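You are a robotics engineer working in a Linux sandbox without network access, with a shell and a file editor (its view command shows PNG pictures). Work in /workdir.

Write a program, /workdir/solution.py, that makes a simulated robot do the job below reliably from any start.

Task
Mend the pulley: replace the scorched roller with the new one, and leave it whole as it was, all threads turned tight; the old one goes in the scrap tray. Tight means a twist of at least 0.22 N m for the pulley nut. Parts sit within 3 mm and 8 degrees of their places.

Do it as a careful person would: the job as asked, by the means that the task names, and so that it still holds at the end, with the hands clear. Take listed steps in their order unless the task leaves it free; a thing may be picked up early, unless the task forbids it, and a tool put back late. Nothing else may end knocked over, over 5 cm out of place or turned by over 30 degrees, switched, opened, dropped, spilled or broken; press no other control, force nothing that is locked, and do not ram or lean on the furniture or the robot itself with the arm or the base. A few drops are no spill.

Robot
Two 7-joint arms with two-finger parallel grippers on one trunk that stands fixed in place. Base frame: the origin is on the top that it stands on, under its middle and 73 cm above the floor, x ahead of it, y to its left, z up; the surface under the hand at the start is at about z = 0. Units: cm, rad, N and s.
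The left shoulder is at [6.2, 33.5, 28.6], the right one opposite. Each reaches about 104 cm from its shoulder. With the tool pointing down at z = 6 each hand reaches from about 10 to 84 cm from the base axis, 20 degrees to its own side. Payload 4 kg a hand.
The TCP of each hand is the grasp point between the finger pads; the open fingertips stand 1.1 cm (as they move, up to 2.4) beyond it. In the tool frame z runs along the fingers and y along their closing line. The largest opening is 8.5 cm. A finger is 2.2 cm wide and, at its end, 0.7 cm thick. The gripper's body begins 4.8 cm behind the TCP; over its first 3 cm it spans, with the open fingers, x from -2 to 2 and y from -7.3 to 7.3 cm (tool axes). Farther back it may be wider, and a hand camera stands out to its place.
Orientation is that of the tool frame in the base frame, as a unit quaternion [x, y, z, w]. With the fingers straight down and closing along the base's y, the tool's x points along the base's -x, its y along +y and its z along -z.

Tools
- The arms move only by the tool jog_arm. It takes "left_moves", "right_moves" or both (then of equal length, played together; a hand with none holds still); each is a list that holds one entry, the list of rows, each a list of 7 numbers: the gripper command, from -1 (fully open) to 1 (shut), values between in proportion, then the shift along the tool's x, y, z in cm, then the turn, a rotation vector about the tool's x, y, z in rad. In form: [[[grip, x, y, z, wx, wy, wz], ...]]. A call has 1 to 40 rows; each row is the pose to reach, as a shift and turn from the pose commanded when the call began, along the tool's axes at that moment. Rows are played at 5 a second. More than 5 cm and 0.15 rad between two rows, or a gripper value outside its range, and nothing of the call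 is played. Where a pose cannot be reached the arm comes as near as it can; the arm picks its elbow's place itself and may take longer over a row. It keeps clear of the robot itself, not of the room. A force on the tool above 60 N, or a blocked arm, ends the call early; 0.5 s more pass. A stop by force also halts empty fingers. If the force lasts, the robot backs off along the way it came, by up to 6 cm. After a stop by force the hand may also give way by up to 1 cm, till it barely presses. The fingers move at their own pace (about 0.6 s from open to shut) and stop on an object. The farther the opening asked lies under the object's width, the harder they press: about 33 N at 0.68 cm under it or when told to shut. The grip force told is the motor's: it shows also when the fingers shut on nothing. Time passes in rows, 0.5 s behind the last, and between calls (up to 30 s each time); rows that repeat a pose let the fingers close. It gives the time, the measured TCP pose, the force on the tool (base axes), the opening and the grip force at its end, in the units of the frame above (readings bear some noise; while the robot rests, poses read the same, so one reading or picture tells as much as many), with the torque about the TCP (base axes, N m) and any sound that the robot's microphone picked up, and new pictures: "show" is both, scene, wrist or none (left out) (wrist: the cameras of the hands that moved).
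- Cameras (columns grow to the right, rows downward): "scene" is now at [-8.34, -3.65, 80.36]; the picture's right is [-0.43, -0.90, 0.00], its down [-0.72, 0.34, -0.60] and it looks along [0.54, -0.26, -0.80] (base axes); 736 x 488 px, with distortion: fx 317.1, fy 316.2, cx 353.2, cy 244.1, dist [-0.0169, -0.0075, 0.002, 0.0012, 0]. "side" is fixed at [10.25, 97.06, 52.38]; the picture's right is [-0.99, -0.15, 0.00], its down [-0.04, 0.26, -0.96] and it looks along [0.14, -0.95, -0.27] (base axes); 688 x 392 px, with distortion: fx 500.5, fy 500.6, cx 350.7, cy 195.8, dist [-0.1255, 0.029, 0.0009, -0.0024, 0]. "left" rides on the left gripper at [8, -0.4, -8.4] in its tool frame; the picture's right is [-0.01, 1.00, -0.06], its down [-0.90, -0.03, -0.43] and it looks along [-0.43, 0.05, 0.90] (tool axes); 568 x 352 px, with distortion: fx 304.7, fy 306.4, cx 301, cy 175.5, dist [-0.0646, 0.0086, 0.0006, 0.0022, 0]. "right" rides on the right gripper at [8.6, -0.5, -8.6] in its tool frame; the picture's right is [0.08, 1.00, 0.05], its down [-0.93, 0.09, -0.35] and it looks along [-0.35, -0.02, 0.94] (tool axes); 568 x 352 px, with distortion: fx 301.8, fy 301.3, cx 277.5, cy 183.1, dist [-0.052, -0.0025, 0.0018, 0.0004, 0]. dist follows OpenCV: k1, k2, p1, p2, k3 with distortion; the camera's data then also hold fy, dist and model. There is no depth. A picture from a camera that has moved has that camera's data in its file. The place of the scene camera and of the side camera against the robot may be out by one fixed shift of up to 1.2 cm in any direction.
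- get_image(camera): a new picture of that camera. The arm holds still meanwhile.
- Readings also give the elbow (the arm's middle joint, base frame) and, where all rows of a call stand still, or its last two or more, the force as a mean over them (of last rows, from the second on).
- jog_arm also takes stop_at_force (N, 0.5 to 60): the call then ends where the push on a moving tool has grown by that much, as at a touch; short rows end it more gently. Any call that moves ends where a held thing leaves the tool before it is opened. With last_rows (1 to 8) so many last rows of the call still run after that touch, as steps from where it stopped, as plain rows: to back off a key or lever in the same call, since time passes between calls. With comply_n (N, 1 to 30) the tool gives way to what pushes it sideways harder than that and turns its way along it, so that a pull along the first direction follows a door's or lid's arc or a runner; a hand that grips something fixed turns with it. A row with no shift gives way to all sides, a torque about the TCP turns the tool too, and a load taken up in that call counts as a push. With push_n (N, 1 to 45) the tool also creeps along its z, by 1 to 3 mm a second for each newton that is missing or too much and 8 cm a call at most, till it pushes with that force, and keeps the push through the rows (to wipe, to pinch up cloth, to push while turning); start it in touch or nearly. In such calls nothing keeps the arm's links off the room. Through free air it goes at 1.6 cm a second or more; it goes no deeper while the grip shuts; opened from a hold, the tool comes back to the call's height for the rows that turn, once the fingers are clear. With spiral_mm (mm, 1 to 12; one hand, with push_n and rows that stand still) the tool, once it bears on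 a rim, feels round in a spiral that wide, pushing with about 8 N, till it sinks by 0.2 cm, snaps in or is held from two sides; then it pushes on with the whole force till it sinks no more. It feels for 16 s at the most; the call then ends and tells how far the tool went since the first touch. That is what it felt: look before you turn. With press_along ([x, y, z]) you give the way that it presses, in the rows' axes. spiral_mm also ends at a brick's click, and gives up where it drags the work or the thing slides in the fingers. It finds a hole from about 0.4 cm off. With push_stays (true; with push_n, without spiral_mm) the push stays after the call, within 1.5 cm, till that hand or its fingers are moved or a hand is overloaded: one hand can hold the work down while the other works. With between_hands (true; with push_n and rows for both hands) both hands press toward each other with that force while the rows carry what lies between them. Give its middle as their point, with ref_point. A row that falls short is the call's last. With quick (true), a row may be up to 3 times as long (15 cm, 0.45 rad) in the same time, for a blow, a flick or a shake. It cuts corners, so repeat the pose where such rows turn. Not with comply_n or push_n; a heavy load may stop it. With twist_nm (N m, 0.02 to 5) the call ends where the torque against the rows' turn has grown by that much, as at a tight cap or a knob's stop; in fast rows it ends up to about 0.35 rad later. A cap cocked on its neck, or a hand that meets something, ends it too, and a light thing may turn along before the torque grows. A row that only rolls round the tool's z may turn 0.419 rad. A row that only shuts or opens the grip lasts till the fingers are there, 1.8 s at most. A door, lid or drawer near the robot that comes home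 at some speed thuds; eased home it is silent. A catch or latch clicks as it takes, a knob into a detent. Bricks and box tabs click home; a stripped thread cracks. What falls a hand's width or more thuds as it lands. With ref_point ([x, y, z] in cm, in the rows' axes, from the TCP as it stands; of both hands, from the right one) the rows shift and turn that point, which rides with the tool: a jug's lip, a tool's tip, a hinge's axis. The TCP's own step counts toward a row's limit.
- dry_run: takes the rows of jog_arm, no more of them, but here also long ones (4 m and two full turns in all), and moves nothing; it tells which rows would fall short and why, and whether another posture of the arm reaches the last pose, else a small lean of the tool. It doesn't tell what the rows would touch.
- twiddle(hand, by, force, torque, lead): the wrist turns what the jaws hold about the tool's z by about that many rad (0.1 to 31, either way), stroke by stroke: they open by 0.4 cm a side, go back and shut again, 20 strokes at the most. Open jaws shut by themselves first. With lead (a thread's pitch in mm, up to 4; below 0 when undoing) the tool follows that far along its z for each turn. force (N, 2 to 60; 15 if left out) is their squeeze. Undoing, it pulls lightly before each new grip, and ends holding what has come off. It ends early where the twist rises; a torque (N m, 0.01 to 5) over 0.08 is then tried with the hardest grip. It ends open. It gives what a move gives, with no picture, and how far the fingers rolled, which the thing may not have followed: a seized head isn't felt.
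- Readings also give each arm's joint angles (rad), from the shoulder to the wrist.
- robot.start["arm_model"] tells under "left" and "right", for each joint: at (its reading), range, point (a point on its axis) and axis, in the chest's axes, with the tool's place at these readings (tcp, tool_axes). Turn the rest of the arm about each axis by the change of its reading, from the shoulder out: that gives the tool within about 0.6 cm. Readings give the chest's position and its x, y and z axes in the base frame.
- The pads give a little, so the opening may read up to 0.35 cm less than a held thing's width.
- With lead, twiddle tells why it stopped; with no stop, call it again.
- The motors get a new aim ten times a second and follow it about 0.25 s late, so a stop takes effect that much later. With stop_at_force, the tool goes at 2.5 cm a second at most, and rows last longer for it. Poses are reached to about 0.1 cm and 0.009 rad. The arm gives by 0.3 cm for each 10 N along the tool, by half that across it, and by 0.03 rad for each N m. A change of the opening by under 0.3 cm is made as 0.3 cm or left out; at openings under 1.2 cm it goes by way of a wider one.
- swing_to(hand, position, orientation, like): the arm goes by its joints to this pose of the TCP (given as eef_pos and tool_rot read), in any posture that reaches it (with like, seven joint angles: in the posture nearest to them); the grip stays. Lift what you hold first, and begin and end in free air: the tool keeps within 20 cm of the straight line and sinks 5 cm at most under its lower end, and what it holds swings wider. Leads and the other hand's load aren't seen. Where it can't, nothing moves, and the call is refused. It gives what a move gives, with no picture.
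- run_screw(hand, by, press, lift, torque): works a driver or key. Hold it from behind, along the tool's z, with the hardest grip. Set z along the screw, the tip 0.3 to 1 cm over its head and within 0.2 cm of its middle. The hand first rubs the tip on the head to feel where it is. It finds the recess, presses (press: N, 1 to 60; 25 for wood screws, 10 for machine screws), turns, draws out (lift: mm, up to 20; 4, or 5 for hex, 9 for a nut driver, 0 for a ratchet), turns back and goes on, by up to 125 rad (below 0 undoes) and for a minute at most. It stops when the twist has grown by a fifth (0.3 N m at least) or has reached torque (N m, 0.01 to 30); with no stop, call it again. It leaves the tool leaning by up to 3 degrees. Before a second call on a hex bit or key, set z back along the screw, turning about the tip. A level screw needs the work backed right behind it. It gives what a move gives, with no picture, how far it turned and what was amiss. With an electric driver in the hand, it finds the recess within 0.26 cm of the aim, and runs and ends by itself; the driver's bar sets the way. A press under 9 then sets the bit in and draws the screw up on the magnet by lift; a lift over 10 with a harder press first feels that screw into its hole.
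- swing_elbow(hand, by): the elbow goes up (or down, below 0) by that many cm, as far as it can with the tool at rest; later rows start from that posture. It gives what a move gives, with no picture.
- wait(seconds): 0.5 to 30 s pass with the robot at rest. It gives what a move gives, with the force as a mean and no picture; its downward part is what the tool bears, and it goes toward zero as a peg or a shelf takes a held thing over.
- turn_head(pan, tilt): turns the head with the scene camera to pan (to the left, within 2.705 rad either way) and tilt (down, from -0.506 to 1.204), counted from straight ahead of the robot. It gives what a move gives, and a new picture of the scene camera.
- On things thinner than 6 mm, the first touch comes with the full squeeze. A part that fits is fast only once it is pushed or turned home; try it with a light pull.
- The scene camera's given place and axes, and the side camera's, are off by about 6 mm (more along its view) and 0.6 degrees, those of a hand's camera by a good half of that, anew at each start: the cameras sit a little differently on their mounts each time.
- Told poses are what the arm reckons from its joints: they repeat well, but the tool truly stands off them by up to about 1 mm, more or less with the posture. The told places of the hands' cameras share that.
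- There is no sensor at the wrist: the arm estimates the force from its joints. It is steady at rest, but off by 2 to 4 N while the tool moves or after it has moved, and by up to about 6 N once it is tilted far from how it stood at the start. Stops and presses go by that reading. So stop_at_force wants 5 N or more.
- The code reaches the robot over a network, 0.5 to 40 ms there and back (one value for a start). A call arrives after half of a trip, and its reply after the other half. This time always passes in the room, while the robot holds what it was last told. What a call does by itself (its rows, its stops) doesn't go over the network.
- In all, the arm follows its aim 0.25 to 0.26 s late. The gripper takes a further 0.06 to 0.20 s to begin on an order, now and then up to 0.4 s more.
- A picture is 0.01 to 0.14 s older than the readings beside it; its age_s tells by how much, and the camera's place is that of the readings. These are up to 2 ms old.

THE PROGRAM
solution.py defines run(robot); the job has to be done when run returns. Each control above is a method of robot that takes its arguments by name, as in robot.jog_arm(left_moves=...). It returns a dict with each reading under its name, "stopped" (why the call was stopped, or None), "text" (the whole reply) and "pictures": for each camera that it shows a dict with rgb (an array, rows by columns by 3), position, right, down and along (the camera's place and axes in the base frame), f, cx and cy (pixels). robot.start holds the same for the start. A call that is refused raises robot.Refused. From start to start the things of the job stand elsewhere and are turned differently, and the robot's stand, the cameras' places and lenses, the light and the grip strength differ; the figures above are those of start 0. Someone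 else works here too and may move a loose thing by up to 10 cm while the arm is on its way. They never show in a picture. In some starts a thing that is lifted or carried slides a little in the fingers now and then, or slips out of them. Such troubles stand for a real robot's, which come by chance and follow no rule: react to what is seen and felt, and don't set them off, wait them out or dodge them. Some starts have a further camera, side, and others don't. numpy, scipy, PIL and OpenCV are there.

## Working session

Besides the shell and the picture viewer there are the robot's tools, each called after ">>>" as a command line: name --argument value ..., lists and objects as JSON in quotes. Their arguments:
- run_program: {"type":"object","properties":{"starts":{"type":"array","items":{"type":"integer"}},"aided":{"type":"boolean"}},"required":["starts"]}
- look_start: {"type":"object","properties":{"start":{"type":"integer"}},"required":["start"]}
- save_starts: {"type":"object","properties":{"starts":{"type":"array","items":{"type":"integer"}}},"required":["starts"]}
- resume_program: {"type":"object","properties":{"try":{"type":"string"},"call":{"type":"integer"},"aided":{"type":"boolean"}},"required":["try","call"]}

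Start 0 reads:
time: 0.0
left_eef_pos: [45.51, 6.8, 37.46]
left_tool_rot: [0.0, 1.0, 0.0, 0.0]
left_wrist_force: [0.0, 0.0, 0.0]
left_ft_torque: [0.01, 0.0, 0.0]
left_opening: 8.51
left_grasp_force: 0.1
left_joint angles: [0.361, 0.417, -0.377, 1.141, 0.15, 1.609, 2.438]
left_elbow: [22.01, 27.62, 67.1]
right_eef_pos: [35.31, -29.49, 34.2]
right_tool_rot: [0.001, 1.0, 0.0, 0.0]
right_wrist_force: [0.0, -0.1, 0.1]
right_ft_torque: [0.02, 0.01, 0.0]
right_opening: 8.51
right_grasp_force: 0.0
right_joint angles: [1.967, -0.6, 1.14, 1.806, 0.538, 1.609, 2.258]
right_elbow: [15.8, -54.11, 63.6]
chest position: [-0.01, -0.01, 28.58]
chest axes: [[1.0, -0.0001, 0.0], [0.0001, 1.0, 0.0], [0.0, 0.0, 1.0]]
head pan, tilt: [-0.445, 0.927]
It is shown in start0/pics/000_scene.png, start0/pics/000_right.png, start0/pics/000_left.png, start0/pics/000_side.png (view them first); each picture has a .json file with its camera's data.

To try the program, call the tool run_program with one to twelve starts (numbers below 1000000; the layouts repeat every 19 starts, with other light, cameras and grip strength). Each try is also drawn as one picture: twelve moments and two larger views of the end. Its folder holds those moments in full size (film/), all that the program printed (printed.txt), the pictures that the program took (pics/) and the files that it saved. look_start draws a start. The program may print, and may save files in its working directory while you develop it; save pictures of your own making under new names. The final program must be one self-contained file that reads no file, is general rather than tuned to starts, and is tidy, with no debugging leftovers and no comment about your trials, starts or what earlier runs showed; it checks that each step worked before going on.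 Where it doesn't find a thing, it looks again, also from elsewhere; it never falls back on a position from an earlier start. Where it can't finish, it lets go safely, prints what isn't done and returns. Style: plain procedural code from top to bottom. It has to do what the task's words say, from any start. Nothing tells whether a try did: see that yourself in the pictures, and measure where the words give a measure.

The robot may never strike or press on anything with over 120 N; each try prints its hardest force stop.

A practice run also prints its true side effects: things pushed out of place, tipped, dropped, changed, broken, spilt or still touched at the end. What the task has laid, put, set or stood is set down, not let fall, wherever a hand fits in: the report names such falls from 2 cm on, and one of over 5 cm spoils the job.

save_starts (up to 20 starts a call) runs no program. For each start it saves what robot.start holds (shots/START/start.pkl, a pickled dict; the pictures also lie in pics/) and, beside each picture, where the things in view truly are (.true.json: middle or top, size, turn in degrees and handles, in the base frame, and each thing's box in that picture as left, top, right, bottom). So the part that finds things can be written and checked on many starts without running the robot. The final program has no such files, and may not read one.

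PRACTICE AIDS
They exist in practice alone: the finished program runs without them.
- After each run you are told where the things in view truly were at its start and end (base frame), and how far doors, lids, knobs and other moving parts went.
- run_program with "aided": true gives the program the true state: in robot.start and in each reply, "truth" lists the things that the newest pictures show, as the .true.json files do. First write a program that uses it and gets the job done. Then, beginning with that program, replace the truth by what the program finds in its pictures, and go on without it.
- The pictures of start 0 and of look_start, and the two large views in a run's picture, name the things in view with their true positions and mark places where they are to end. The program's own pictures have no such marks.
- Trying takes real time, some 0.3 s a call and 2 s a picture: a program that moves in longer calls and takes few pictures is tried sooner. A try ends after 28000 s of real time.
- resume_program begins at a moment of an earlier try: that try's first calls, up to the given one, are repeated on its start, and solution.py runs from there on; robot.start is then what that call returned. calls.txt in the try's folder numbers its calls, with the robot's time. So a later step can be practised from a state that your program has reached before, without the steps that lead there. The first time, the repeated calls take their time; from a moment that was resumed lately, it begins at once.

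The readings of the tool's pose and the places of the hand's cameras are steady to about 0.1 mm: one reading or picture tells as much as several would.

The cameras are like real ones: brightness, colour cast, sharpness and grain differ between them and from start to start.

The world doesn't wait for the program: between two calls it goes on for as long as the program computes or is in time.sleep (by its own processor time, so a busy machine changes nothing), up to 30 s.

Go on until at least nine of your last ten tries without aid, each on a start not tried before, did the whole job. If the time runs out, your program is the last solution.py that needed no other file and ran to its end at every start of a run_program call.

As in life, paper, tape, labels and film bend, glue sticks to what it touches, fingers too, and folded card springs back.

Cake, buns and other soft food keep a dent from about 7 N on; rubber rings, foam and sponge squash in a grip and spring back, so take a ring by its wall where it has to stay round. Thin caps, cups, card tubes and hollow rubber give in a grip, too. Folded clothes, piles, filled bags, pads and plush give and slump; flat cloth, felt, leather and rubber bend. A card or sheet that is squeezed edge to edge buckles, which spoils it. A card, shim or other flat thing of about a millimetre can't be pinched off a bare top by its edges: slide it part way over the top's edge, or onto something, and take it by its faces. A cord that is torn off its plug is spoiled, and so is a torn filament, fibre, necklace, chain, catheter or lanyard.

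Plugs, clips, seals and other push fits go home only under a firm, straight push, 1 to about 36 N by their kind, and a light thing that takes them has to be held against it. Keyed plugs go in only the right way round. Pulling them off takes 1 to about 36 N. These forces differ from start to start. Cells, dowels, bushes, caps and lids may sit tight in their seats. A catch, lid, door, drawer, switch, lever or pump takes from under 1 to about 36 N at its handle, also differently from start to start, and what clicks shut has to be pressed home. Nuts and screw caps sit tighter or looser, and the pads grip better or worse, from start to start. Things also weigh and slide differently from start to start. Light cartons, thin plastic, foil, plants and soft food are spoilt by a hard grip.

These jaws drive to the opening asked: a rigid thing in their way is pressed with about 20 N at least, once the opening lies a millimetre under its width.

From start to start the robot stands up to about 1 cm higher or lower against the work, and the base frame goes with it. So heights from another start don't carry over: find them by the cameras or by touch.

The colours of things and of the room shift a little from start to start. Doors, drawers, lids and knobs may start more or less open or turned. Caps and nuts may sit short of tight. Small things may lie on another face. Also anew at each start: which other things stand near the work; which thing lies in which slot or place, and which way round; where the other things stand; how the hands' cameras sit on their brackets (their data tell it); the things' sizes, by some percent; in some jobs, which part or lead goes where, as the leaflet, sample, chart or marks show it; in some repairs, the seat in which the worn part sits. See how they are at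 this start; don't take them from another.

```bash
cd /workdir; ls -laR . | head -50; cat start0/pics/*.json; nproc; free -g; python3 -c "import cv2, scipy, numpy; print(cv2.__version__, scipy.__version__, numpy.__version__)"; pip list 2>/dev/null
```

```text
.:
total 16
drwxr-xr-x  4 agent agent 4096 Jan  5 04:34 .
drwxr-xr-x 22 root  root  4096 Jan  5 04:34 ..
drwxr-xr-x  2 agent agent 4096 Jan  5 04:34 pics
drwxr-xr-x  3 agent agent 4096 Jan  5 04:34 start0

./pics:
total 8
drwxr-xr-x 2 agent agent 4096 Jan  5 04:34 .
drwxr-xr-x 4 agent agent 4096 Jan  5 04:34 ..

./start0:
total 12
drwxr-xr-x 3 agent agent 4096 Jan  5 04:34 .
drwxr-xr-x 4 agent agent 4096 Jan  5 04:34 ..
drwxr-xr-x 2 agent agent 4096 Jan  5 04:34 pics

./start0/pics:
total 1640
drwxr-xr-x 2 agent agent   4096 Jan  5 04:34 .
drwxr-xr-x 3 agent agent   4096 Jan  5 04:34 ..
-rw-r--r-- 1 agent agent    270 Jan  1  1970 000_left.json
-rw-r--r-- 1 agent agent 312403 Jan  1  1970 000_left.png
-rw-r--r-- 1 agent agent    276 Jan  1  1970 000_right.json
-rw-r--r-- 1 agent agent 297436 Jan  1  1970 000_right.png
-rw-r--r-- 1 agent agent    274 Jan  1  1970 000_scene.json
-rw-r--r-- 1 agent agent 565030 Jan  1  1970 000_scene.png
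-rw-r--r-- 1 agent agent    273 Jan  1  1970 000_side.json
-rw-r--r-- 1 agent agent 472466 Jan  1  1970 000_side.png
{"position": [37.45, 6.21, 45.83], "right": [0.0063, 0.9984, 0.056], "down": [0.9044, -0.0296, 0.4258], "along": [0.4268, 0.048, -0.9031], "f": 304.7, "cx": 301.0, "cy": 175.5, "fy": 306.4, "dist": [-0.0646, 0.0086, 0.0006, 0.0022, 0], "model": "radial", "age_s": 0.031}{"position": [26.65, -29.93, 42.84], "right": [-0.0771, 0.9959, -0.0466], "down": [0.9327, 0.0886, 0.3497], "along": [0.3525, -0.0165, -0.9357], "f": 301.8, "cx": 277.5, "cy": 183.1, "fy": 301.3, "dist": [-0.052, -0.0025, 0.0018, 0.0004, 0], "model": "radial", "age_s": 0.046}{"position": [-8.34, -3.65, 80.36], "right": [-0.4302, -0.9027, 0.0], "down": [-0.7216, 0.3439, -0.6009], "along": [0.5425, -0.2585, -0.7993], "f": 317.1, "cx": 353.2, "cy": 244.1, "fy": 316.2, "dist": [-0.0169, -0.0075, 0.002, 0.0012, 0], "model": "radial", "age_s": 0.042}{"position": [10.25, 97.06, 52.38], "right": [-0.9891, -0.1473, 0.0], "down": [-0.0393, 0.2636, -0.9638], "along": [0.142, -0.9533, -0.2665], "f": 500.5, "cx": 350.7, "cy": 195.8, "fy": 500.6, "dist": [-0.1255, 0.029, 0.0009, -0.0024, 0], "model": "radial", "age_s": 0.086}2
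               total        used        free      shared  buff/cache   available
Mem:               3           0           3           0           0           3
Swap:              0           0           0
4.12.0 1.16.1 2.3.5
```

View /workdir/start0/pics/000_scene.png

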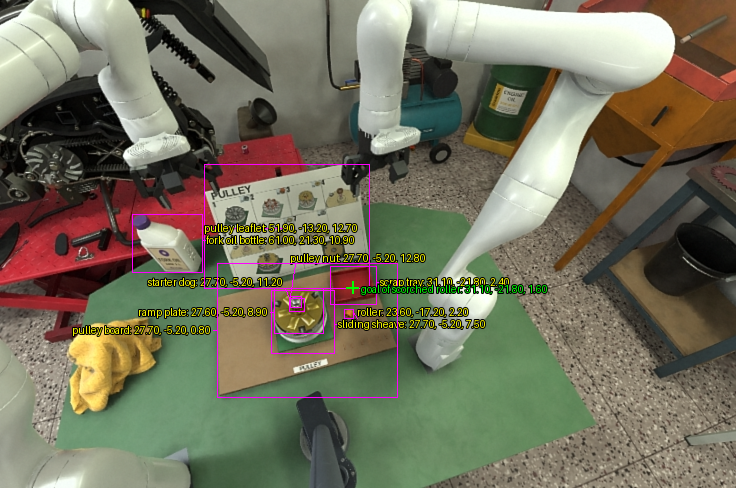

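View /workdir/start0/pics/000_right.png

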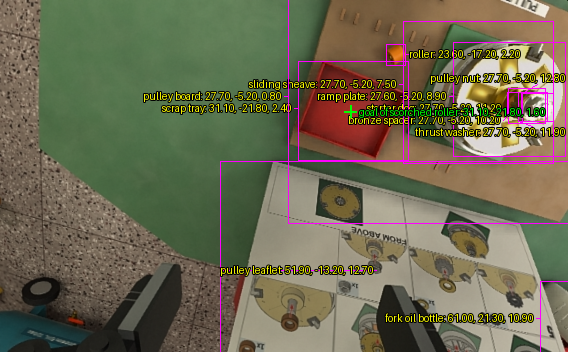

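View /workdir/start0/pics/000_left.png

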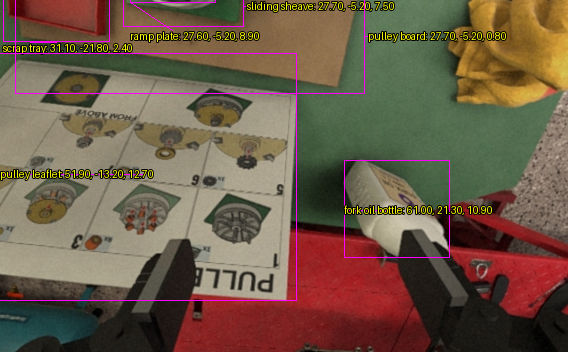

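View /workdir/start0/pics/000_side.png

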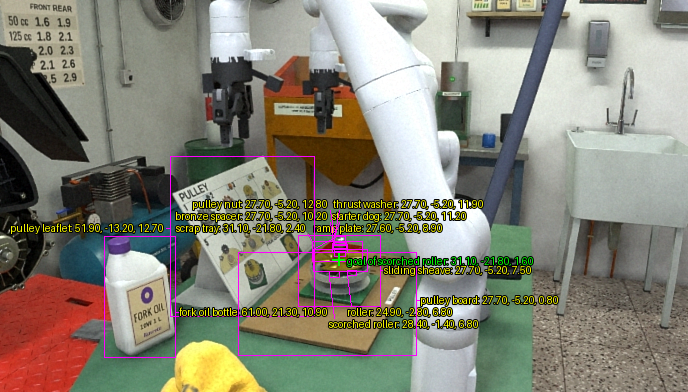

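>>> save_starts --starts '[0,1,2,3,4,5,6,7,8,9,10,11,12,13,14,15,16,17,18]'

```text
shots/0: start.pkl, pics/000_scene.true.json, pics/000_right.true.json, pics/000_left.true.json, pics/000_side.true.json
shots/1: start.pkl, pics/000_scene.true.json, pics/000_right.true.json, pics/000_left.true.json, pics/000_side.true.json
shots/2: start.pkl, pics/000_scene.true.json, pics/000_right.true.json, pics/000_left.true.json, pics/000_side.true.json
shots/3: start.pkl, pics/000_scene.true.json, pics/000_right.true.json, pics/000_left.true.json, pics/000_side.true.json
shots/4: start.pkl, pics/000_scene.true.json, pics/000_right.true.json, pics/000_left.true.json, pics/000_side.true.json
shots/5: start.pkl, pics/000_scene.true.json, pics/000_right.true.json, pics/000_left.true.json, pics/000_side.true.json
shots/6: start.pkl, pics/000_scene.true.json, pics/000_right.true.json, pics/000_left.true.json, pics/000_side.true.json
shots/7: start.pkl, pics/000_scene.true.json, pics/000_right.true.json, pics/000_left.true.json, pics/000_side.true.json
shots/8: start.pkl, pics/000_scene.true.json, pics/000_right.true.json, pics/000_left.true.json, pics/000_side.true.json
shots/9: start.pkl, pics/000_scene.true.json, pics/000_right.true.json, pics/000_left.true.json, pics/000_side.true.json
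shots/10: start.pkl, pics/000_scene.true.json, pics/000_right.true.json, pics/000_left.true.json, pics/000_side.true.json
shots/11: start.pkl, pics/000_scene.true.json, pics/000_right.true.json, pics/000_left.true.json, pics/000_side.true.json
shots/12: start.pkl, pics/000_scene.true.json, pics/000_right.true.json, pics/000_left.true.json, pics/000_side.true.json
shots/13: start.pkl, pics/000_scene.true.json, pics/000_right.true.json, pics/000_left.true.json, pics/000_side.true.json
shots/14: start.pkl, pics/000_scene.true.json, pics/000_right.true.json, pics/000_left.true.json, pics/000_side.true.json
shots/15: start.pkl, pics/000_scene.true.json, pics/000_right.true.json, pics/000_left.true.json, pics/000_side.true.json
shots/16: start.pkl, pics/000_scene.true.json, pics/000_right.true.json, pics/000_left.true.json, pics/000_side.true.json
shots/17: start.pkl, pics/000_scene.true.json, pics/000_right.true.json, pics/000_left.true.json, pics/000_side.true.json
shots/18: start.pkl, pics/000_scene.true.json, pics/000_right.true.json, pics/000_left.true.json, pics/000_side.true.json
```

```bash
cd /workdir; ls shots/0 shots/0/pics; cat shots/0/pics/000_side.true.json; echo; cat shots/0/pics/000_right.true.json; python3 -c "
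import pickle
d=pickle.load(open('shots/0/start.pkl','rb'))
for k,v in d.items():
    if k=='pictures':
        for c,p in v.items(): print(c,{a:(b if a!='rgb' else b.shape) for a,b in p.items()})
    else: print(k,repr(v))
"
```

```text
shots/0:
pics
start.pkl

shots/0/pics:
000_left.json
000_left.png
000_left.true.json
000_right.json
000_right.png
000_right.true.json
000_scene.json
000_scene.png
000_scene.true.json
000_side.json
000_side.png
000_side.true.json
{"time_s": 0.0, "things": [{"name": "roller", "centre": [23.6, -17.2, 2.2], "size": [2.1, 1.5, 2.1], "yaw": -143.0, "tilt": 6, "foot_top_z": [1.1, 3.4]}, {"name": "roller", "centre": [24.9, -2.8, 6.8], "size": [2.1, 1.5, 2.1], "yaw": 139.0, "tilt": 4, "foot_top_z": [5.7, 7.9], "box": [347, 270, 356, 275]}, {"name": "ramp plate", "centre": [27.6, -5.2, 8.9], "size": [12.1, 12.0, 1.7], "yaw": -101.0, "tilt": 0, "foot_top_z": [8.0, 9.7], "handles": [[27.7, -5.2, 9.1]], "box": [313, 249, 367, 271]}, {"name": "starter dog", "centre": [27.7, -5.2, 11.2], "size": [3.2, 3.2, 0.9], "yaw": -101.0, "tilt": 0, "foot_top_z": [10.7, 11.6], "box": [332, 244, 347, 252]}, {"name": "bronze spacer", "centre": [27.7, -5.2, 10.2], "size": [2.5, 2.5, 1.0], "yaw": -101.0, "tilt": 0, "foot_top_z": [9.7, 10.7], "box": [334, 251, 345, 256]}, {"name": "thrust washer", "centre": [27.7, -5.2, 11.9], "size": [2.8, 2.8, 0.5], "yaw": -101.0, "tilt": 0, "foot_top_z": [11.6, 12.2], "box": [333, 242, 346, 248]}, {"name": "pulley nut", "centre": [27.7, -5.2, 12.8], "size": [2.6, 2.6, 1.2], "yaw": -101.0, "tilt": 0, "foot_top_z": [12.2, 13.4], "box": [334, 236, 345, 245]}, {"name": "scorched roller", "centre": [28.4, -1.4, 6.8], "size": [2.1, 1.5, 2.1], "yaw": 79.0, "tilt": 4, "foot_top_z": [5.7, 7.9], "box": [329, 271, 339, 277]}, {"name": "scrap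 tray", "top": [31.1, -21.8, 1.6], "size": [10.6, 8.6], "yaw": 75.0}, {"name": "scrap tray", "centre": [31.1, -21.8, 2.4], "size": [11.4, 9.4, 2.3], "yaw": 75.0, "tilt": 0, "foot_top_z": [1.2, 3.5], "box": [312, 241, 362, 261]}, {"name": "pulley leaflet", "centre": [51.9, -13.2, 12.7], "size": [40.3, 18.5, 25.5], "yaw": -99.0, "tilt": 0, "foot_top_z": [0.0, 25.5], "box": [170, 156, 314, 316]}, {"name": "fork oil bottle", "centre": [61.0, 21.3, 10.9], "size": [10.4, 5.6, 21.8], "yaw": 62.0, "tilt": 0, "foot_top_z": [0.0, 21.8], "box": [104, 236, 175, 357]}, {"name": "sliding sheave", "centre": [27.7, -5.2, 7.5], "size": [14.5, 14.5, 12.5], "yaw": -101.0, "tilt": 0, "foot_top_z": [1.2, 13.7], "box": [298, 235, 380, 306]}, {"name": "pulley board", "centre": [27.7, -5.2, 0.8], "size": [44.5, 26.7, 1.5], "yaw": -101.0, "tilt": 0, "foot_top_z": [0.0, 1.5], "box": [238, 252, 416, 355]}]}
{"time_s": 0.0, "things": [{"name": "roller", "centre": [23.6, -17.2, 2.2], "size": [2.1, 1.5, 2.1], "yaw": -143.0, "tilt": 6, "foot_top_z": [1.1, 3.4], "box": [386, 44, 405, 65]}, {"name": "roller", "centre": [24.9, -2.8, 6.8], "size": [2.1, 1.5, 2.1], "yaw": 139.0, "tilt": 4, "foot_top_z": [5.7, 7.9]}, {"name": "ramp plate", "centre": [27.6, -5.2, 8.9], "size": [12.1, 12.0, 1.7], "yaw": -101.0, "tilt": 0, "foot_top_z": [8.0, 9.7], "handles": [[27.7, -5.2, 9.1]], "box": [453, 42, 565, 156]}, {"name": "starter dog", "centre": [27.7, -5.2, 11.2], "size": [3.2, 3.2, 0.9], "yaw": -101.0, "tilt": 0, "foot_top_z": [10.7, 11.6], "box": [508, 88, 545, 123]}, {"name": "bronze spacer", "centre": [27.7, -5.2, 10.2], "size": [2.5, 2.5, 1.0], "yaw": -101.0, "tilt": 0, "foot_top_z": [9.7, 10.7], "box": [507, 92, 521, 115]}, {"name": "thrust washer", "centre": [27.7, -5.2, 11.9], "size": [2.8, 2.8, 0.5], "yaw":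 -101.0, "tilt": 0, "foot_top_z": [11.6, 12.2], "box": [518, 92, 547, 121]}, {"name": "pulley nut", "centre": [27.7, -5.2, 12.8], "size": [2.6, 2.6, 1.2], "yaw": -101.0, "tilt": 0, "foot_top_z": [12.2, 13.4], "box": [522, 93, 553, 121]}, {"name": "scorched roller", "centre": [28.4, -1.4, 6.8], "size": [2.1, 1.5, 2.1], "yaw": 79.0, "tilt": 4, "foot_top_z": [5.7, 7.9]}, {"name": "scrap tray", "top": [31.1, -21.8, 1.6], "size": [10.6, 8.6], "yaw": 75.0}, {"name": "scrap tray", "centre": [31.1, -21.8, 2.4], "size": [11.4, 9.4, 2.3], "yaw": 75.0, "tilt": 0, "foot_top_z": [1.2, 3.5], "box": [298, 61, 408, 160]}, {"name": "pulley leaflet", "centre": [51.9, -13.2, 12.7], "size": [40.3, 18.5, 25.5], "yaw": -99.0, "tilt": 0, "foot_top_z": [0.0, 25.5], "box": [220, 161, 578, 380]}, {"name": "fork oil bottle", "centre": [61.0, 21.3, 10.9], "size": [10.4, 5.6, 21.8], "yaw": 62.0, "tilt": 0, "foot_top_z": [0.0, 21.8], "box": [540, 281, 582, 356]}, {"name": "sliding sheave", "centre": [27.7, -5.2, 7.5], "size": [14.5, 14.5, 12.5], "yaw": -101.0, "tilt": 0, "foot_top_z": [1.2, 13.7], "box": [403, 21, 553, 163]}, {"name": "pulley board", "centre": [27.7, -5.2, 0.8], "size": [44.5, 26.7, 1.5], "yaw": -101.0, "tilt": 0, "foot_top_z": [0.0, 1.5], "box": [288, -13, 584, 223]}]}stopped None
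text 'time: 0.0\nleft_eef_pos: [45.51, 6.8, 37.46]\nleft_tool_rot: [0.0, 1.0, 0.0, 0.0]\nleft_wrist_force: [0.0, 0.0, 0.0]\nleft_ft_torque: [0.01, 0.0, 0.0]\nleft_opening: 8.51\nleft_grasp_force: 0.1\nleft_joint angles: [0.361, 0.417, -0.377, 1.141, 0.15, 1.609, 2.438]\nleft_elbow: [22.01, 27.62, 67.1]\nright_eef_pos: [35.31, -29.49, 34.2]\nright_tool_rot: [0.001, 1.0, 0.0, 0.0]\nright_wrist_force: [0.0, -0.1, 0.1]\nright_ft_torque: [0.02, 0.01, 0.0]\nright_opening: 8.51\nright_grasp_force: 0.0\nright_joint angles: [1.967, -0.6, 1.14, 1.806, 0.538, 1.609, 2.258]\nright_elbow: [15.8, -54.11, 63.6]\nchest position: [-0.01, -0.01, 28.58]\nchest axes: [[1.0, -0.0001, 0.0], [0.0001, 1.0, 0.0], [0.0, 0.0, 1.0]]\nhead pan, tilt: [-0.445, 0.927]'
time 0.0
left_eef_pos [45.51, 6.8, 37.46]
left_tool_rot [0.0, 1.0, 0.0, 0.0]
left_wrist_force [0.0, 0.0, 0.0]
left_ft_torque [0.01, 0.0, 0.0]
left_opening 8.51
left_grasp_force 0.1
left_joint angles [0.361, 0.417, -0.377, 1.141, 0.15, 1.609, 2.438]
left_elbow [22.01, 27.62, 67.1]
right_eef_pos [35.31, -29.49, 34.2]
right_tool_rot [0.001, 1.0, 0.0, 0.0]
right_wrist_force [0.0, -0.1, 0.1]
right_ft_torque [0.02, 0.01, 0.0]
right_opening 8.51
right_grasp_force 0.0
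right_joint angles [1.967, -0.6, 1.14, 1.806, 0.538, 1.609, 2.258]
right_elbow [15.8, -54.11, 63.6]
chest position [-0.01, -0.01, 28.58]
chest axes [[1.0, -0.0001, 0.0], [0.0001, 1.0, 0.0], [0.0, 0.0, 1.0]]
head pan, tilt [-0.445, 0.927]
scene {'position': array([-8.34, -3.65, 80.36]), 'right': array([-0.4302, -0.9027,  0.    ]), 'down': array([-0.7216,  0.3439, -0.6009]), 'along': array([ 0.5425, -0.2585, -0.7993]), 'f': 317.1, 'cx': 353.2, 'cy': 244.1, 'fy': 316.2, 'dist': array([-0.0169, -0.0075,  0.002 ,  0.0012,  0.    ]), 'model': 'radial', 'age_s': 0.042, 'rgb': (488, 736, 3)}
right {'position': array([ 26.65, -29.93,  42.84]), 'right': array([-0.0771,  0.9959, -0.0466]), 'down': array([0.9327, 0.0886, 0.3497]), 'along': array([ 0.3525, -0.0165, -0.9357]), 'f': 301.8, 'cx': 277.5, 'cy': 183.1, 'fy': 301.3, 'dist': array([-0.052 , -0.0025,  0.0018,  0.0004,  0.    ]), 'model': 'radial', 'age_s': 0.046, 'rgb': (352, 568, 3)}
left {'position': array([37.45,  6.21, 45.83]), 'right': array([0.0063, 0.9984, 0.056 ]), 'down': array([ 0.9044, -0.0296,  0.4258]), 'along': array([ 0.4268,  0.048 , -0.9031]), 'f': 304.7, 'cx': 301.0, 'cy': 175.5, 'fy': 306.4, 'dist': array([-0.0646,  0.0086,  0.0006,  0.0022,  0.    ]), 'model': 'radial', 'age_s': 0.031, 'rgb': (352, 568, 3)}
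side {'position': array([10.25, 97.06, 52.38]), 'right': array([-0.9891, -0.1473,  0.    ]), 'down': array([-0.0393,  0.2636, -0.9638]), 'along': array([ 0.142 , -0.9533, -0.2665]), 'f': 500.5, 'cx': 350.7, 'cy': 195.8, 'fy': 500.6, 'dist': array([-0.1255,  0.029 ,  0.0009, -0.0024,  0.    ]), 'model': 'radial', 'age_s': 0.086, 'rgb': (392, 688, 3)}
arm_model {'left': {'at': [0.36128, 0.41748, -0.37682, 1.14179, 0.15027, 1.60832, 2.4384], 'range': [[-3.05433, 3.05433], [-2.19911, 2.19911], [-3.05433, 3.05433], [0.03491, 2.53073], [-3.05433, 3.05433], [-2.04204, 2.04204], [-3.05433, 3.05433]], 'point': [[6.0, 33.0, -12.83], [6.19, 33.5, 0.0], [14.39, 31.08, 19.23], [21.96, 27.59, 38.56], [37.45, 13.65, 39.43], [45.51, 6.79, 39.83], [45.51, 6.79, 23.08]], 'axis': [[0.0, 0.0, -1.0], [0.3535, 0.9354, 0.0], [0.3793, -0.1433, 0.9141], [0.6433, 0.7509, -0.1492], [0.7626, -0.6458, 0.0374], [0.6463, 0.7631, 0.0004], [0.0002, 0.0005, -1.0]], 'slides': [False, False, False, False, False, False, False], 'tcp': [45.51, 6.8, 8.88], 'tool_axes': [[-1.0, -0.0006, -0.0002], [-0.0006, 1.0, 0.0005], [0.0002, 0.0005, -1.0]]}, 'right': {'at': [1.96681, -0.5997, 1.13918, 1.80572, 0.53809, 1.6085, 2.25793], 'range': [[-3.05433, 3.05433], [-2.19911, 2.19911], [-3.05433, 3.05433], [0.03491, 2.53073], [-3.05433, 3.05433], [-2.04204, 2.04204], [-3.05433, 3.05433]], 'point': [[6.0, -33.0, -12.83], [6.5, -32.79, 0.0], [11.66, -43.5, 17.37], [15.81, -54.11, 35.07], [28.61, -37.69, 36.17], [35.32, -29.5, 36.57], [35.3, -29.49, 19.82]], 'axis': [[0.0, 0.0, 1.0], [-0.9226, -0.3858, 0.0], [-0.2177, 0.5206, -0.8256], [-0.6753, 0.5304, 0.5126], [-0.6346, -0.7719, -0.0375], [-0.7724, 0.6351, 0.0004], [0.0004, -0.0001, 1.0]], 'slides': [False, False, False, False, False, False, False], 'tcp': [35.29, -29.48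, 5.62], 'tool_axes': [[-1.0, 0.0009, 0.0004], [0.0009, 1.0, 0.0001], [-0.0004, 0.0001, -1.0]]}}
```

```bash
cd /workdir; cat > summ.py <<'E'
import json,glob,pickle,sys
for s in range(19):
    th={}
    for f in glob.glob(f'shots/{s}/pics/*.true.json'):
        for t in json.load(open(f))['things']:
            if 'centre' in t: th[(t['name'],tuple(t['centre']))]=t
    d=pickle.load(open(f'shots/{s}/start.pkl','rb'))
    print('==',s,d['left_eef_pos'],d['right_eef_pos'],d['head pan, tilt'], d['pictures']['scene']['position'])
    for k in sorted(th):
        t=th[k]; print('   ',t['name'],t['centre'],t['size'],t['yaw'],t['tilt'],t['foot_top_z'])
E
python3 summ.py | head -110
```

```text
== 0 [45.51, 6.8, 37.46] [35.31, -29.49, 34.2] [-0.445, 0.927] [-8.34 -3.65 80.36]
    bronze spacer [27.7, -5.2, 10.2] [2.5, 2.5, 1.0] -101.0 0 [9.7, 10.7]
    fork oil bottle [61.0, 21.3, 10.9] [10.4, 5.6, 21.8] 62.0 0 [0.0, 21.8]
    pulley board [27.7, -5.2, 0.8] [44.5, 26.7, 1.5] -101.0 0 [0.0, 1.5]
    pulley leaflet [51.9, -13.2, 12.7] [40.3, 18.5, 25.5] -99.0 0 [0.0, 25.5]
    pulley nut [27.7, -5.2, 12.8] [2.6, 2.6, 1.2] -101.0 0 [12.2, 13.4]
    ramp plate [27.6, -5.2, 8.9] [12.1, 12.0, 1.7] -101.0 0 [8.0, 9.7]
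    roller [23.6, -17.2, 2.2] [2.1, 1.5, 2.1] -143.0 6 [1.1, 3.4]
    roller [24.9, -2.8, 6.8] [2.1, 1.5, 2.1] 139.0 4 [5.7, 7.9]
    scorched roller [28.4, -1.4, 6.8] [2.1, 1.5, 2.1] 79.0 4 [5.7, 7.9]
    scrap tray [31.1, -21.8, 2.4] [11.4, 9.4, 2.3] 75.0 0 [1.2, 3.5]
    sliding sheave [27.7, -5.2, 7.5] [14.5, 14.5, 12.5] -101.0 0 [1.2, 13.7]
    starter dog [27.7, -5.2, 11.2] [3.2, 3.2, 0.9] -101.0 0 [10.7, 11.6]
    thrust washer [27.7, -5.2, 11.9] [2.8, 2.8, 0.5] -101.0 0 [11.6, 12.2]
== 1 [38.61, 49.4, 34.28] [37.64, -1.33, 36.99] [0.126, 1.023] [-8.31  0.97 79.57]
    bronze spacer [32.9, 20.0, 8.3] [2.2, 2.2, 0.9] -79.0 0 [7.8, 8.7]
    pulley board [32.9, 20.0, -0.2] [49.4, 27.1, 1.4] -79.0 0 [-0.9, 0.5]
    pulley leaflet [57.6, 24.2, 11.5] [39.3, 18.0, 24.8] -80.0 0 [-0.9, 23.9]
    pulley nut [32.9, 20.0, 10.6] [2.3, 2.3, 1.1] 135.0 0 [10.1, 11.2]
    ramp plate [32.8, 20.0, 7.1] [10.8, 10.8, 1.5] -79.0 0 [6.3, 7.8]
    roller [30.3, 17.8, 5.2] [1.8, 1.4, 1.8] -139.0 0 [4.3, 6.2]
    roller [33.3, -1.9, 1.2] [1.8, 1.4, 1.8] 102.0 6 [0.1, 2.2]
    scorched roller [33.5, 16.8, 5.2] [1.8, 1.4, 1.8] -79.0 2 [4.3, 6.2]
    scrap tray [42.0, -0.3, 1.4] [11.4, 9.7, 2.2] 12.0 0 [0.2, 2.5]
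    sliding sheave [32.9, 20.0, 5.8] [12.9, 12.9, 11.2] -79.0 0 [0.2, 11.4]
    starter dog [32.9, 20.0, 9.2] [2.9, 2.9, 0.8] -79.0 0 [8.7, 9.6]
    thrust washer [32.9, 20.0, 9.8] [2.5, 2.5, 0.5] -79.0 0 [9.6, 10.0]Traceback (most recent call last):
  File "/workdir/summ.py", line 10, in <module>
    t=th[k]; print('   ',t['name'],t['centre'],t['size'],t['yaw'],t['tilt'],t['foot_top_z'])
                                               ~^^^^^^^^
KeyError: 'size'
```

```bash
cd /workdir; mkdir -p v; python3 -c "
import cv2,numpy as np
for n,rng in enumerate([range(0,6),range(6,12),range(12,19)]):
    ims=[cv2.resize(cv2.imread(f'shots/{s}/pics/000_scene.png'),(736,488))[100:488,60:660] for s in rng]
    while len(ims)%3: ims.append(ims[0]*0)
    cv2.imwrite(f'v/scenes{n}.png',np.vstack([np.hstack(ims[i:i+3]) for i in range(0,len(ims),3)]))
import pickle
for s in range(19):
    d=pickle.load(open(f'shots/{s}/start.pkl','rb'))
    print(s,{c:(p['rgb'].shape[:2],p['f']) for c,p in d['pictures'].items()})
"
```

```text
0 {'scene': ((488, 736), 317.1), 'right': ((352, 568), 301.8), 'left': ((352, 568), 304.7), 'side': ((392, 688), 500.5)}
1 {'scene': ((488, 736), 335.3), 'right': ((352, 568), 246.5), 'left': ((352, 568), 294.2), 'side': ((392, 688), 518.2)}
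2 {'scene': ((488, 736), 331.4), 'right': ((352, 568), 264.9), 'left': ((352, 568), 276.6), 'side': ((392, 688), 480.9)}
3 {'scene': ((488, 736), 335.3), 'right': ((352, 568), 261.1), 'left': ((352, 568), 286.3), 'side': ((392, 688), 484.4)}
4 {'scene': ((488, 736), 402.5), 'right': ((352, 568), 299.2), 'left': ((352, 568), 236.6), 'side': ((392, 688), 515.6)}
5 {'scene': ((488, 736), 388.5), 'right': ((352, 568), 295.8), 'left': ((352, 568), 240.9), 'side': ((392, 688), 505.5)}
6 {'scene': ((488, 736), 297.6), 'right': ((352, 568), 293.6), 'left': ((352, 568), 255.2), 'side': ((392, 688), 495.5)}
7 {'scene': ((488, 736), 354.8), 'right': ((352, 568), 299.0), 'left': ((352, 568), 285.2), 'side': ((392, 688), 510.5)}
8 {'scene': ((488, 736), 307.4), 'right': ((352, 568), 272.1), 'left': ((352, 568), 284.3), 'side': ((392, 688), 406.8)}
9 {'scene': ((488, 736), 386.9), 'right': ((352, 568), 296.9), 'left': ((352, 568), 266.8), 'side': ((392, 688), 500.5)}
10 {'scene': ((488, 736), 309.1), 'right': ((352, 568), 235.1), 'left': ((352, 568), 276.6), 'side': ((392, 688), 461.2)}
11 {'scene': ((488, 736), 371.5), 'right': ((352, 568), 289.0), 'left': ((352, 568), 240.2), 'side': ((392, 688), 490.6)}
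12 {'scene': ((488, 736), 312.2), 'right': ((352, 568), 289.6), 'left': ((352, 568), 227.4), 'side': ((392, 688), 495.5)}
13 {'scene': ((488, 736), 315.3), 'right': ((352, 568), 305.5), 'left': ((352, 568), 315.8), 'side': ((392, 688), 488.5)}
14 {'scene': ((488, 736), 378.4), 'right': ((352, 568), 272.8), 'left': ((352, 568), 239.7), 'side': ((392, 688), 447.0)}
15 {'scene': ((488, 736), 399.0), 'right': ((352, 568), 264.7), 'left': ((352, 568), 235.1), 'side': ((392, 688), 505.5)}
16 {'scene': ((488, 736), 379.2), 'right': ((352, 568), 259.8), 'left': ((352, 568), 249.3), 'side': ((392, 688), 495.5)}
17 {'scene': ((488, 736), 370.7), 'right': ((352, 568), 307.0), 'left': ((352, 568), 288.0), 'side': ((392, 688), 418.9)}
18 {'scene': ((488, 736), 374.5), 'right': ((352, 568), 276.3), 'left': ((352, 568), 240.4), 'side': ((392, 688), 505.5)}
```

```bash
cd /workdir; cat > summ.py <<'E'
import json,glob,pickle,sys
import numpy as np
for s in range(19):
    th={}
    for f in glob.glob(f'shots/{s}/pics/*.true.json'):
        for t in json.load(open(f))['things']:
            if 'centre' in t: th[(t['name'],tuple(t['centre']))]=t
    d=pickle.load(open(f'shots/{s}/start.pkl','rb'))
    print('==',s,d['left_eef_pos'],d['right_eef_pos'],d['head pan, tilt'])
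    B=[t for t in th.values() if t['name']=='pulley board'][0]
    a=np.radians(B['yaw']); R=np.array([[np.cos(a),np.sin(a)],[-np.sin(a),np.cos(a)]])
    print('   board',B['centre'],B['size'],B['yaw'],B['foot_top_z'])
    out=[]
    for k in sorted(th,key=lambda k:k[1][2]):
        t=th[k]
        if t is B or t['name'] in('pulley leaflet',): continue
        p=R@(np.array(t['centre'][:2])-B['centre'][:2])
        if np.hypot(*p)<.5: out.append(f"{t['name'].split()[-1]} {t['size'][0]}x{t['size'][2]} top{t['foot_top_z'][1]} y{(t['yaw']-B['yaw'])%360:.0f}")
        elif np.hypot(*p)<6: pass
        else: print('     ',t['name'],p.round(1),t['centre'][2],t.get('size'),(t.get('yaw',0)-B['yaw'])%360,t.get('tilt'))
    print('     ',' | '.join(out))
E
python3 summ.py
```

```text
== 0 [45.51, 6.8, 37.46] [35.31, -29.49, 34.2] [-0.445, 0.927]
   board [27.7, -5.2, 0.8] [44.5, 26.7, 1.5] -101.0 [0.0, 1.5]
      roller [12.6 -1.7] 2.2 [2.1, 1.5, 2.1] 318.0 6
      scrap tray [15.6  6.5] 2.4 [11.4, 9.4, 2.3] 176.0 0
      fork oil bottle [-32.4  27.6] 10.9 [10.4, 5.6, 21.8] 163.0 0
      sheave 14.5x12.5 top13.7 y0 | plate 12.1x1.7 top9.7 y0 | spacer 2.5x1.0 top10.7 y0 | dog 3.2x0.9 top11.6 y0 | washer 2.8x0.5 top12.2 y0 | nut 2.6x1.2 top13.4 y0
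== 1 [38.61, 49.4, 34.28] [37.64, -1.33, 36.99] [0.126, 1.023]
   board [32.9, 20.0, -0.2] [49.4, 27.1, 1.4] -79.0 [-0.9, 0.5]
      roller [21.6 -3.8] 1.2 [1.8, 1.4, 1.8] 181.0 6
      scrap tray [21.7  5.1] 1.4 [11.4, 9.7, 2.2] 91.0 0
      yellow t-shirt [-48.6   1.2] 2.6 None 79.0 None
      sheave 12.9x11.2 top11.4 y0 | plate 10.8x1.5 top7.8 y0 | spacer 2.2x0.9 top8.7 y0 | dog 2.9x0.8 top9.6 y0 | washer 2.5x0.5 top10.0 y0 | nut 2.3x1.1 top11.2 y214
== 2 [35.1, 13.58, 37.49] [35.67, -11.83, 36.39] [0.065, 1.103]
   board [24.5, 4.0, 0.3] [47.9, 27.8, 1.6] -81.0 [-0.5, 1.0]
      roller [-0.8 12.9] 1.7 [1.9, 1.4, 1.9] 50.0 19
      scrap tray [15.1  7.5] 1.9 [11.1, 9.3, 2.4] 183.0 0
      
== 3 [35.72, 11.83, 38.1] [40.16, -22.43, 35.94] [-0.223, 1.019]
   board [37.4, 1.6, 0.2] [45.8, 29.4, 1.6] -93.0 [-0.6, 1.0]
      roller [17.7 -3.3] 1.8 [2.2, 1.6, 2.2] 204.0 6
      scrap tray [14.7  5.4] 1.8 [11.8, 9.9, 2.3] 95.0 0
      sheave 15.1x13.0 top13.7 y0 | plate 12.6x1.7 top9.5 y0 | spacer 2.6x1.1 top10.6 y0 | dog 3.4x1.0 top11.6 y0 | washer 2.9x0.5 top12.1 y0 | nut 2.7x1.3 top13.5 y287
== 4 [42.98, 16.34, 32.85] [42.39, -17.81, 35.81] [-0.033, 1.094]
   board [31.2, 0.9, 0.4] [46.7, 28.7, 1.5] -96.0 [-0.4, 1.1]
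      roller [14.8 -7.3] 1.5 [1.9, 1.4, 1.9] 2.0 90
      scrap tray [17.9  5.8] 2.0 [11.7, 9.7, 2.3] 229.0 0
      welding rod box [40.6 14.3] 8.3 [8.4, 4.4, 17.5] 215.0 0
      heat paint can [37.7 28.9] 9.8 [6.2, 6.2, 20.5] 201.0 0
      degreaser spray [-37.   24.7] 13.1 [11.1, 5.8, 27.0] 286.0 0
      sheave 13.0x11.2 top12.1 y0 | plate 10.9x1.5 top8.4 y0 | spacer 2.2x0.9 top9.4 y0 | dog 2.9x0.8 top10.2 y0 | washer 2.5x0.5 top10.7 y0 | nut 2.3x1.1 top11.8 y0
== 5 [45.94, 2.03, 38.82] [50.01, -45.14, 32.15] [-0.284, 0.913]
   board [33.5, -7.5, 0.1] [45.2, 28.7, 1.5] -96.0 [-0.6, 0.9]
      roller [17.1 -3.2] 1.6 [2.0, 1.5, 2.0] 197.0 6
      scrap tray [14.4  6.9] 1.7 [11.7, 9.6, 2.2] 213.0 0
      welding rod box [37.2  5.8] 8.1 [8.4, 4.4, 17.5] 275.0 0
      heat paint can [-35.   25.2] 9.6 [6.2, 6.2, 20.5] 142.0 0
      
== 6 [54.0, 6.1, 34.26] [45.6, -45.4, 36.9] [-0.674, 1.201]Traceback (most recent call last):
  File "/workdir/summ.py", line 10, in <module>
    B=[t for t in th.values() if t['name']=='pulley board'][0]
      ~~~~~~~~~~~~~~~~~~~~~~~~~~~~~~~~~~~~~~~~~~~~~~~~~~~~~^^^
IndexError: list index out of range
```

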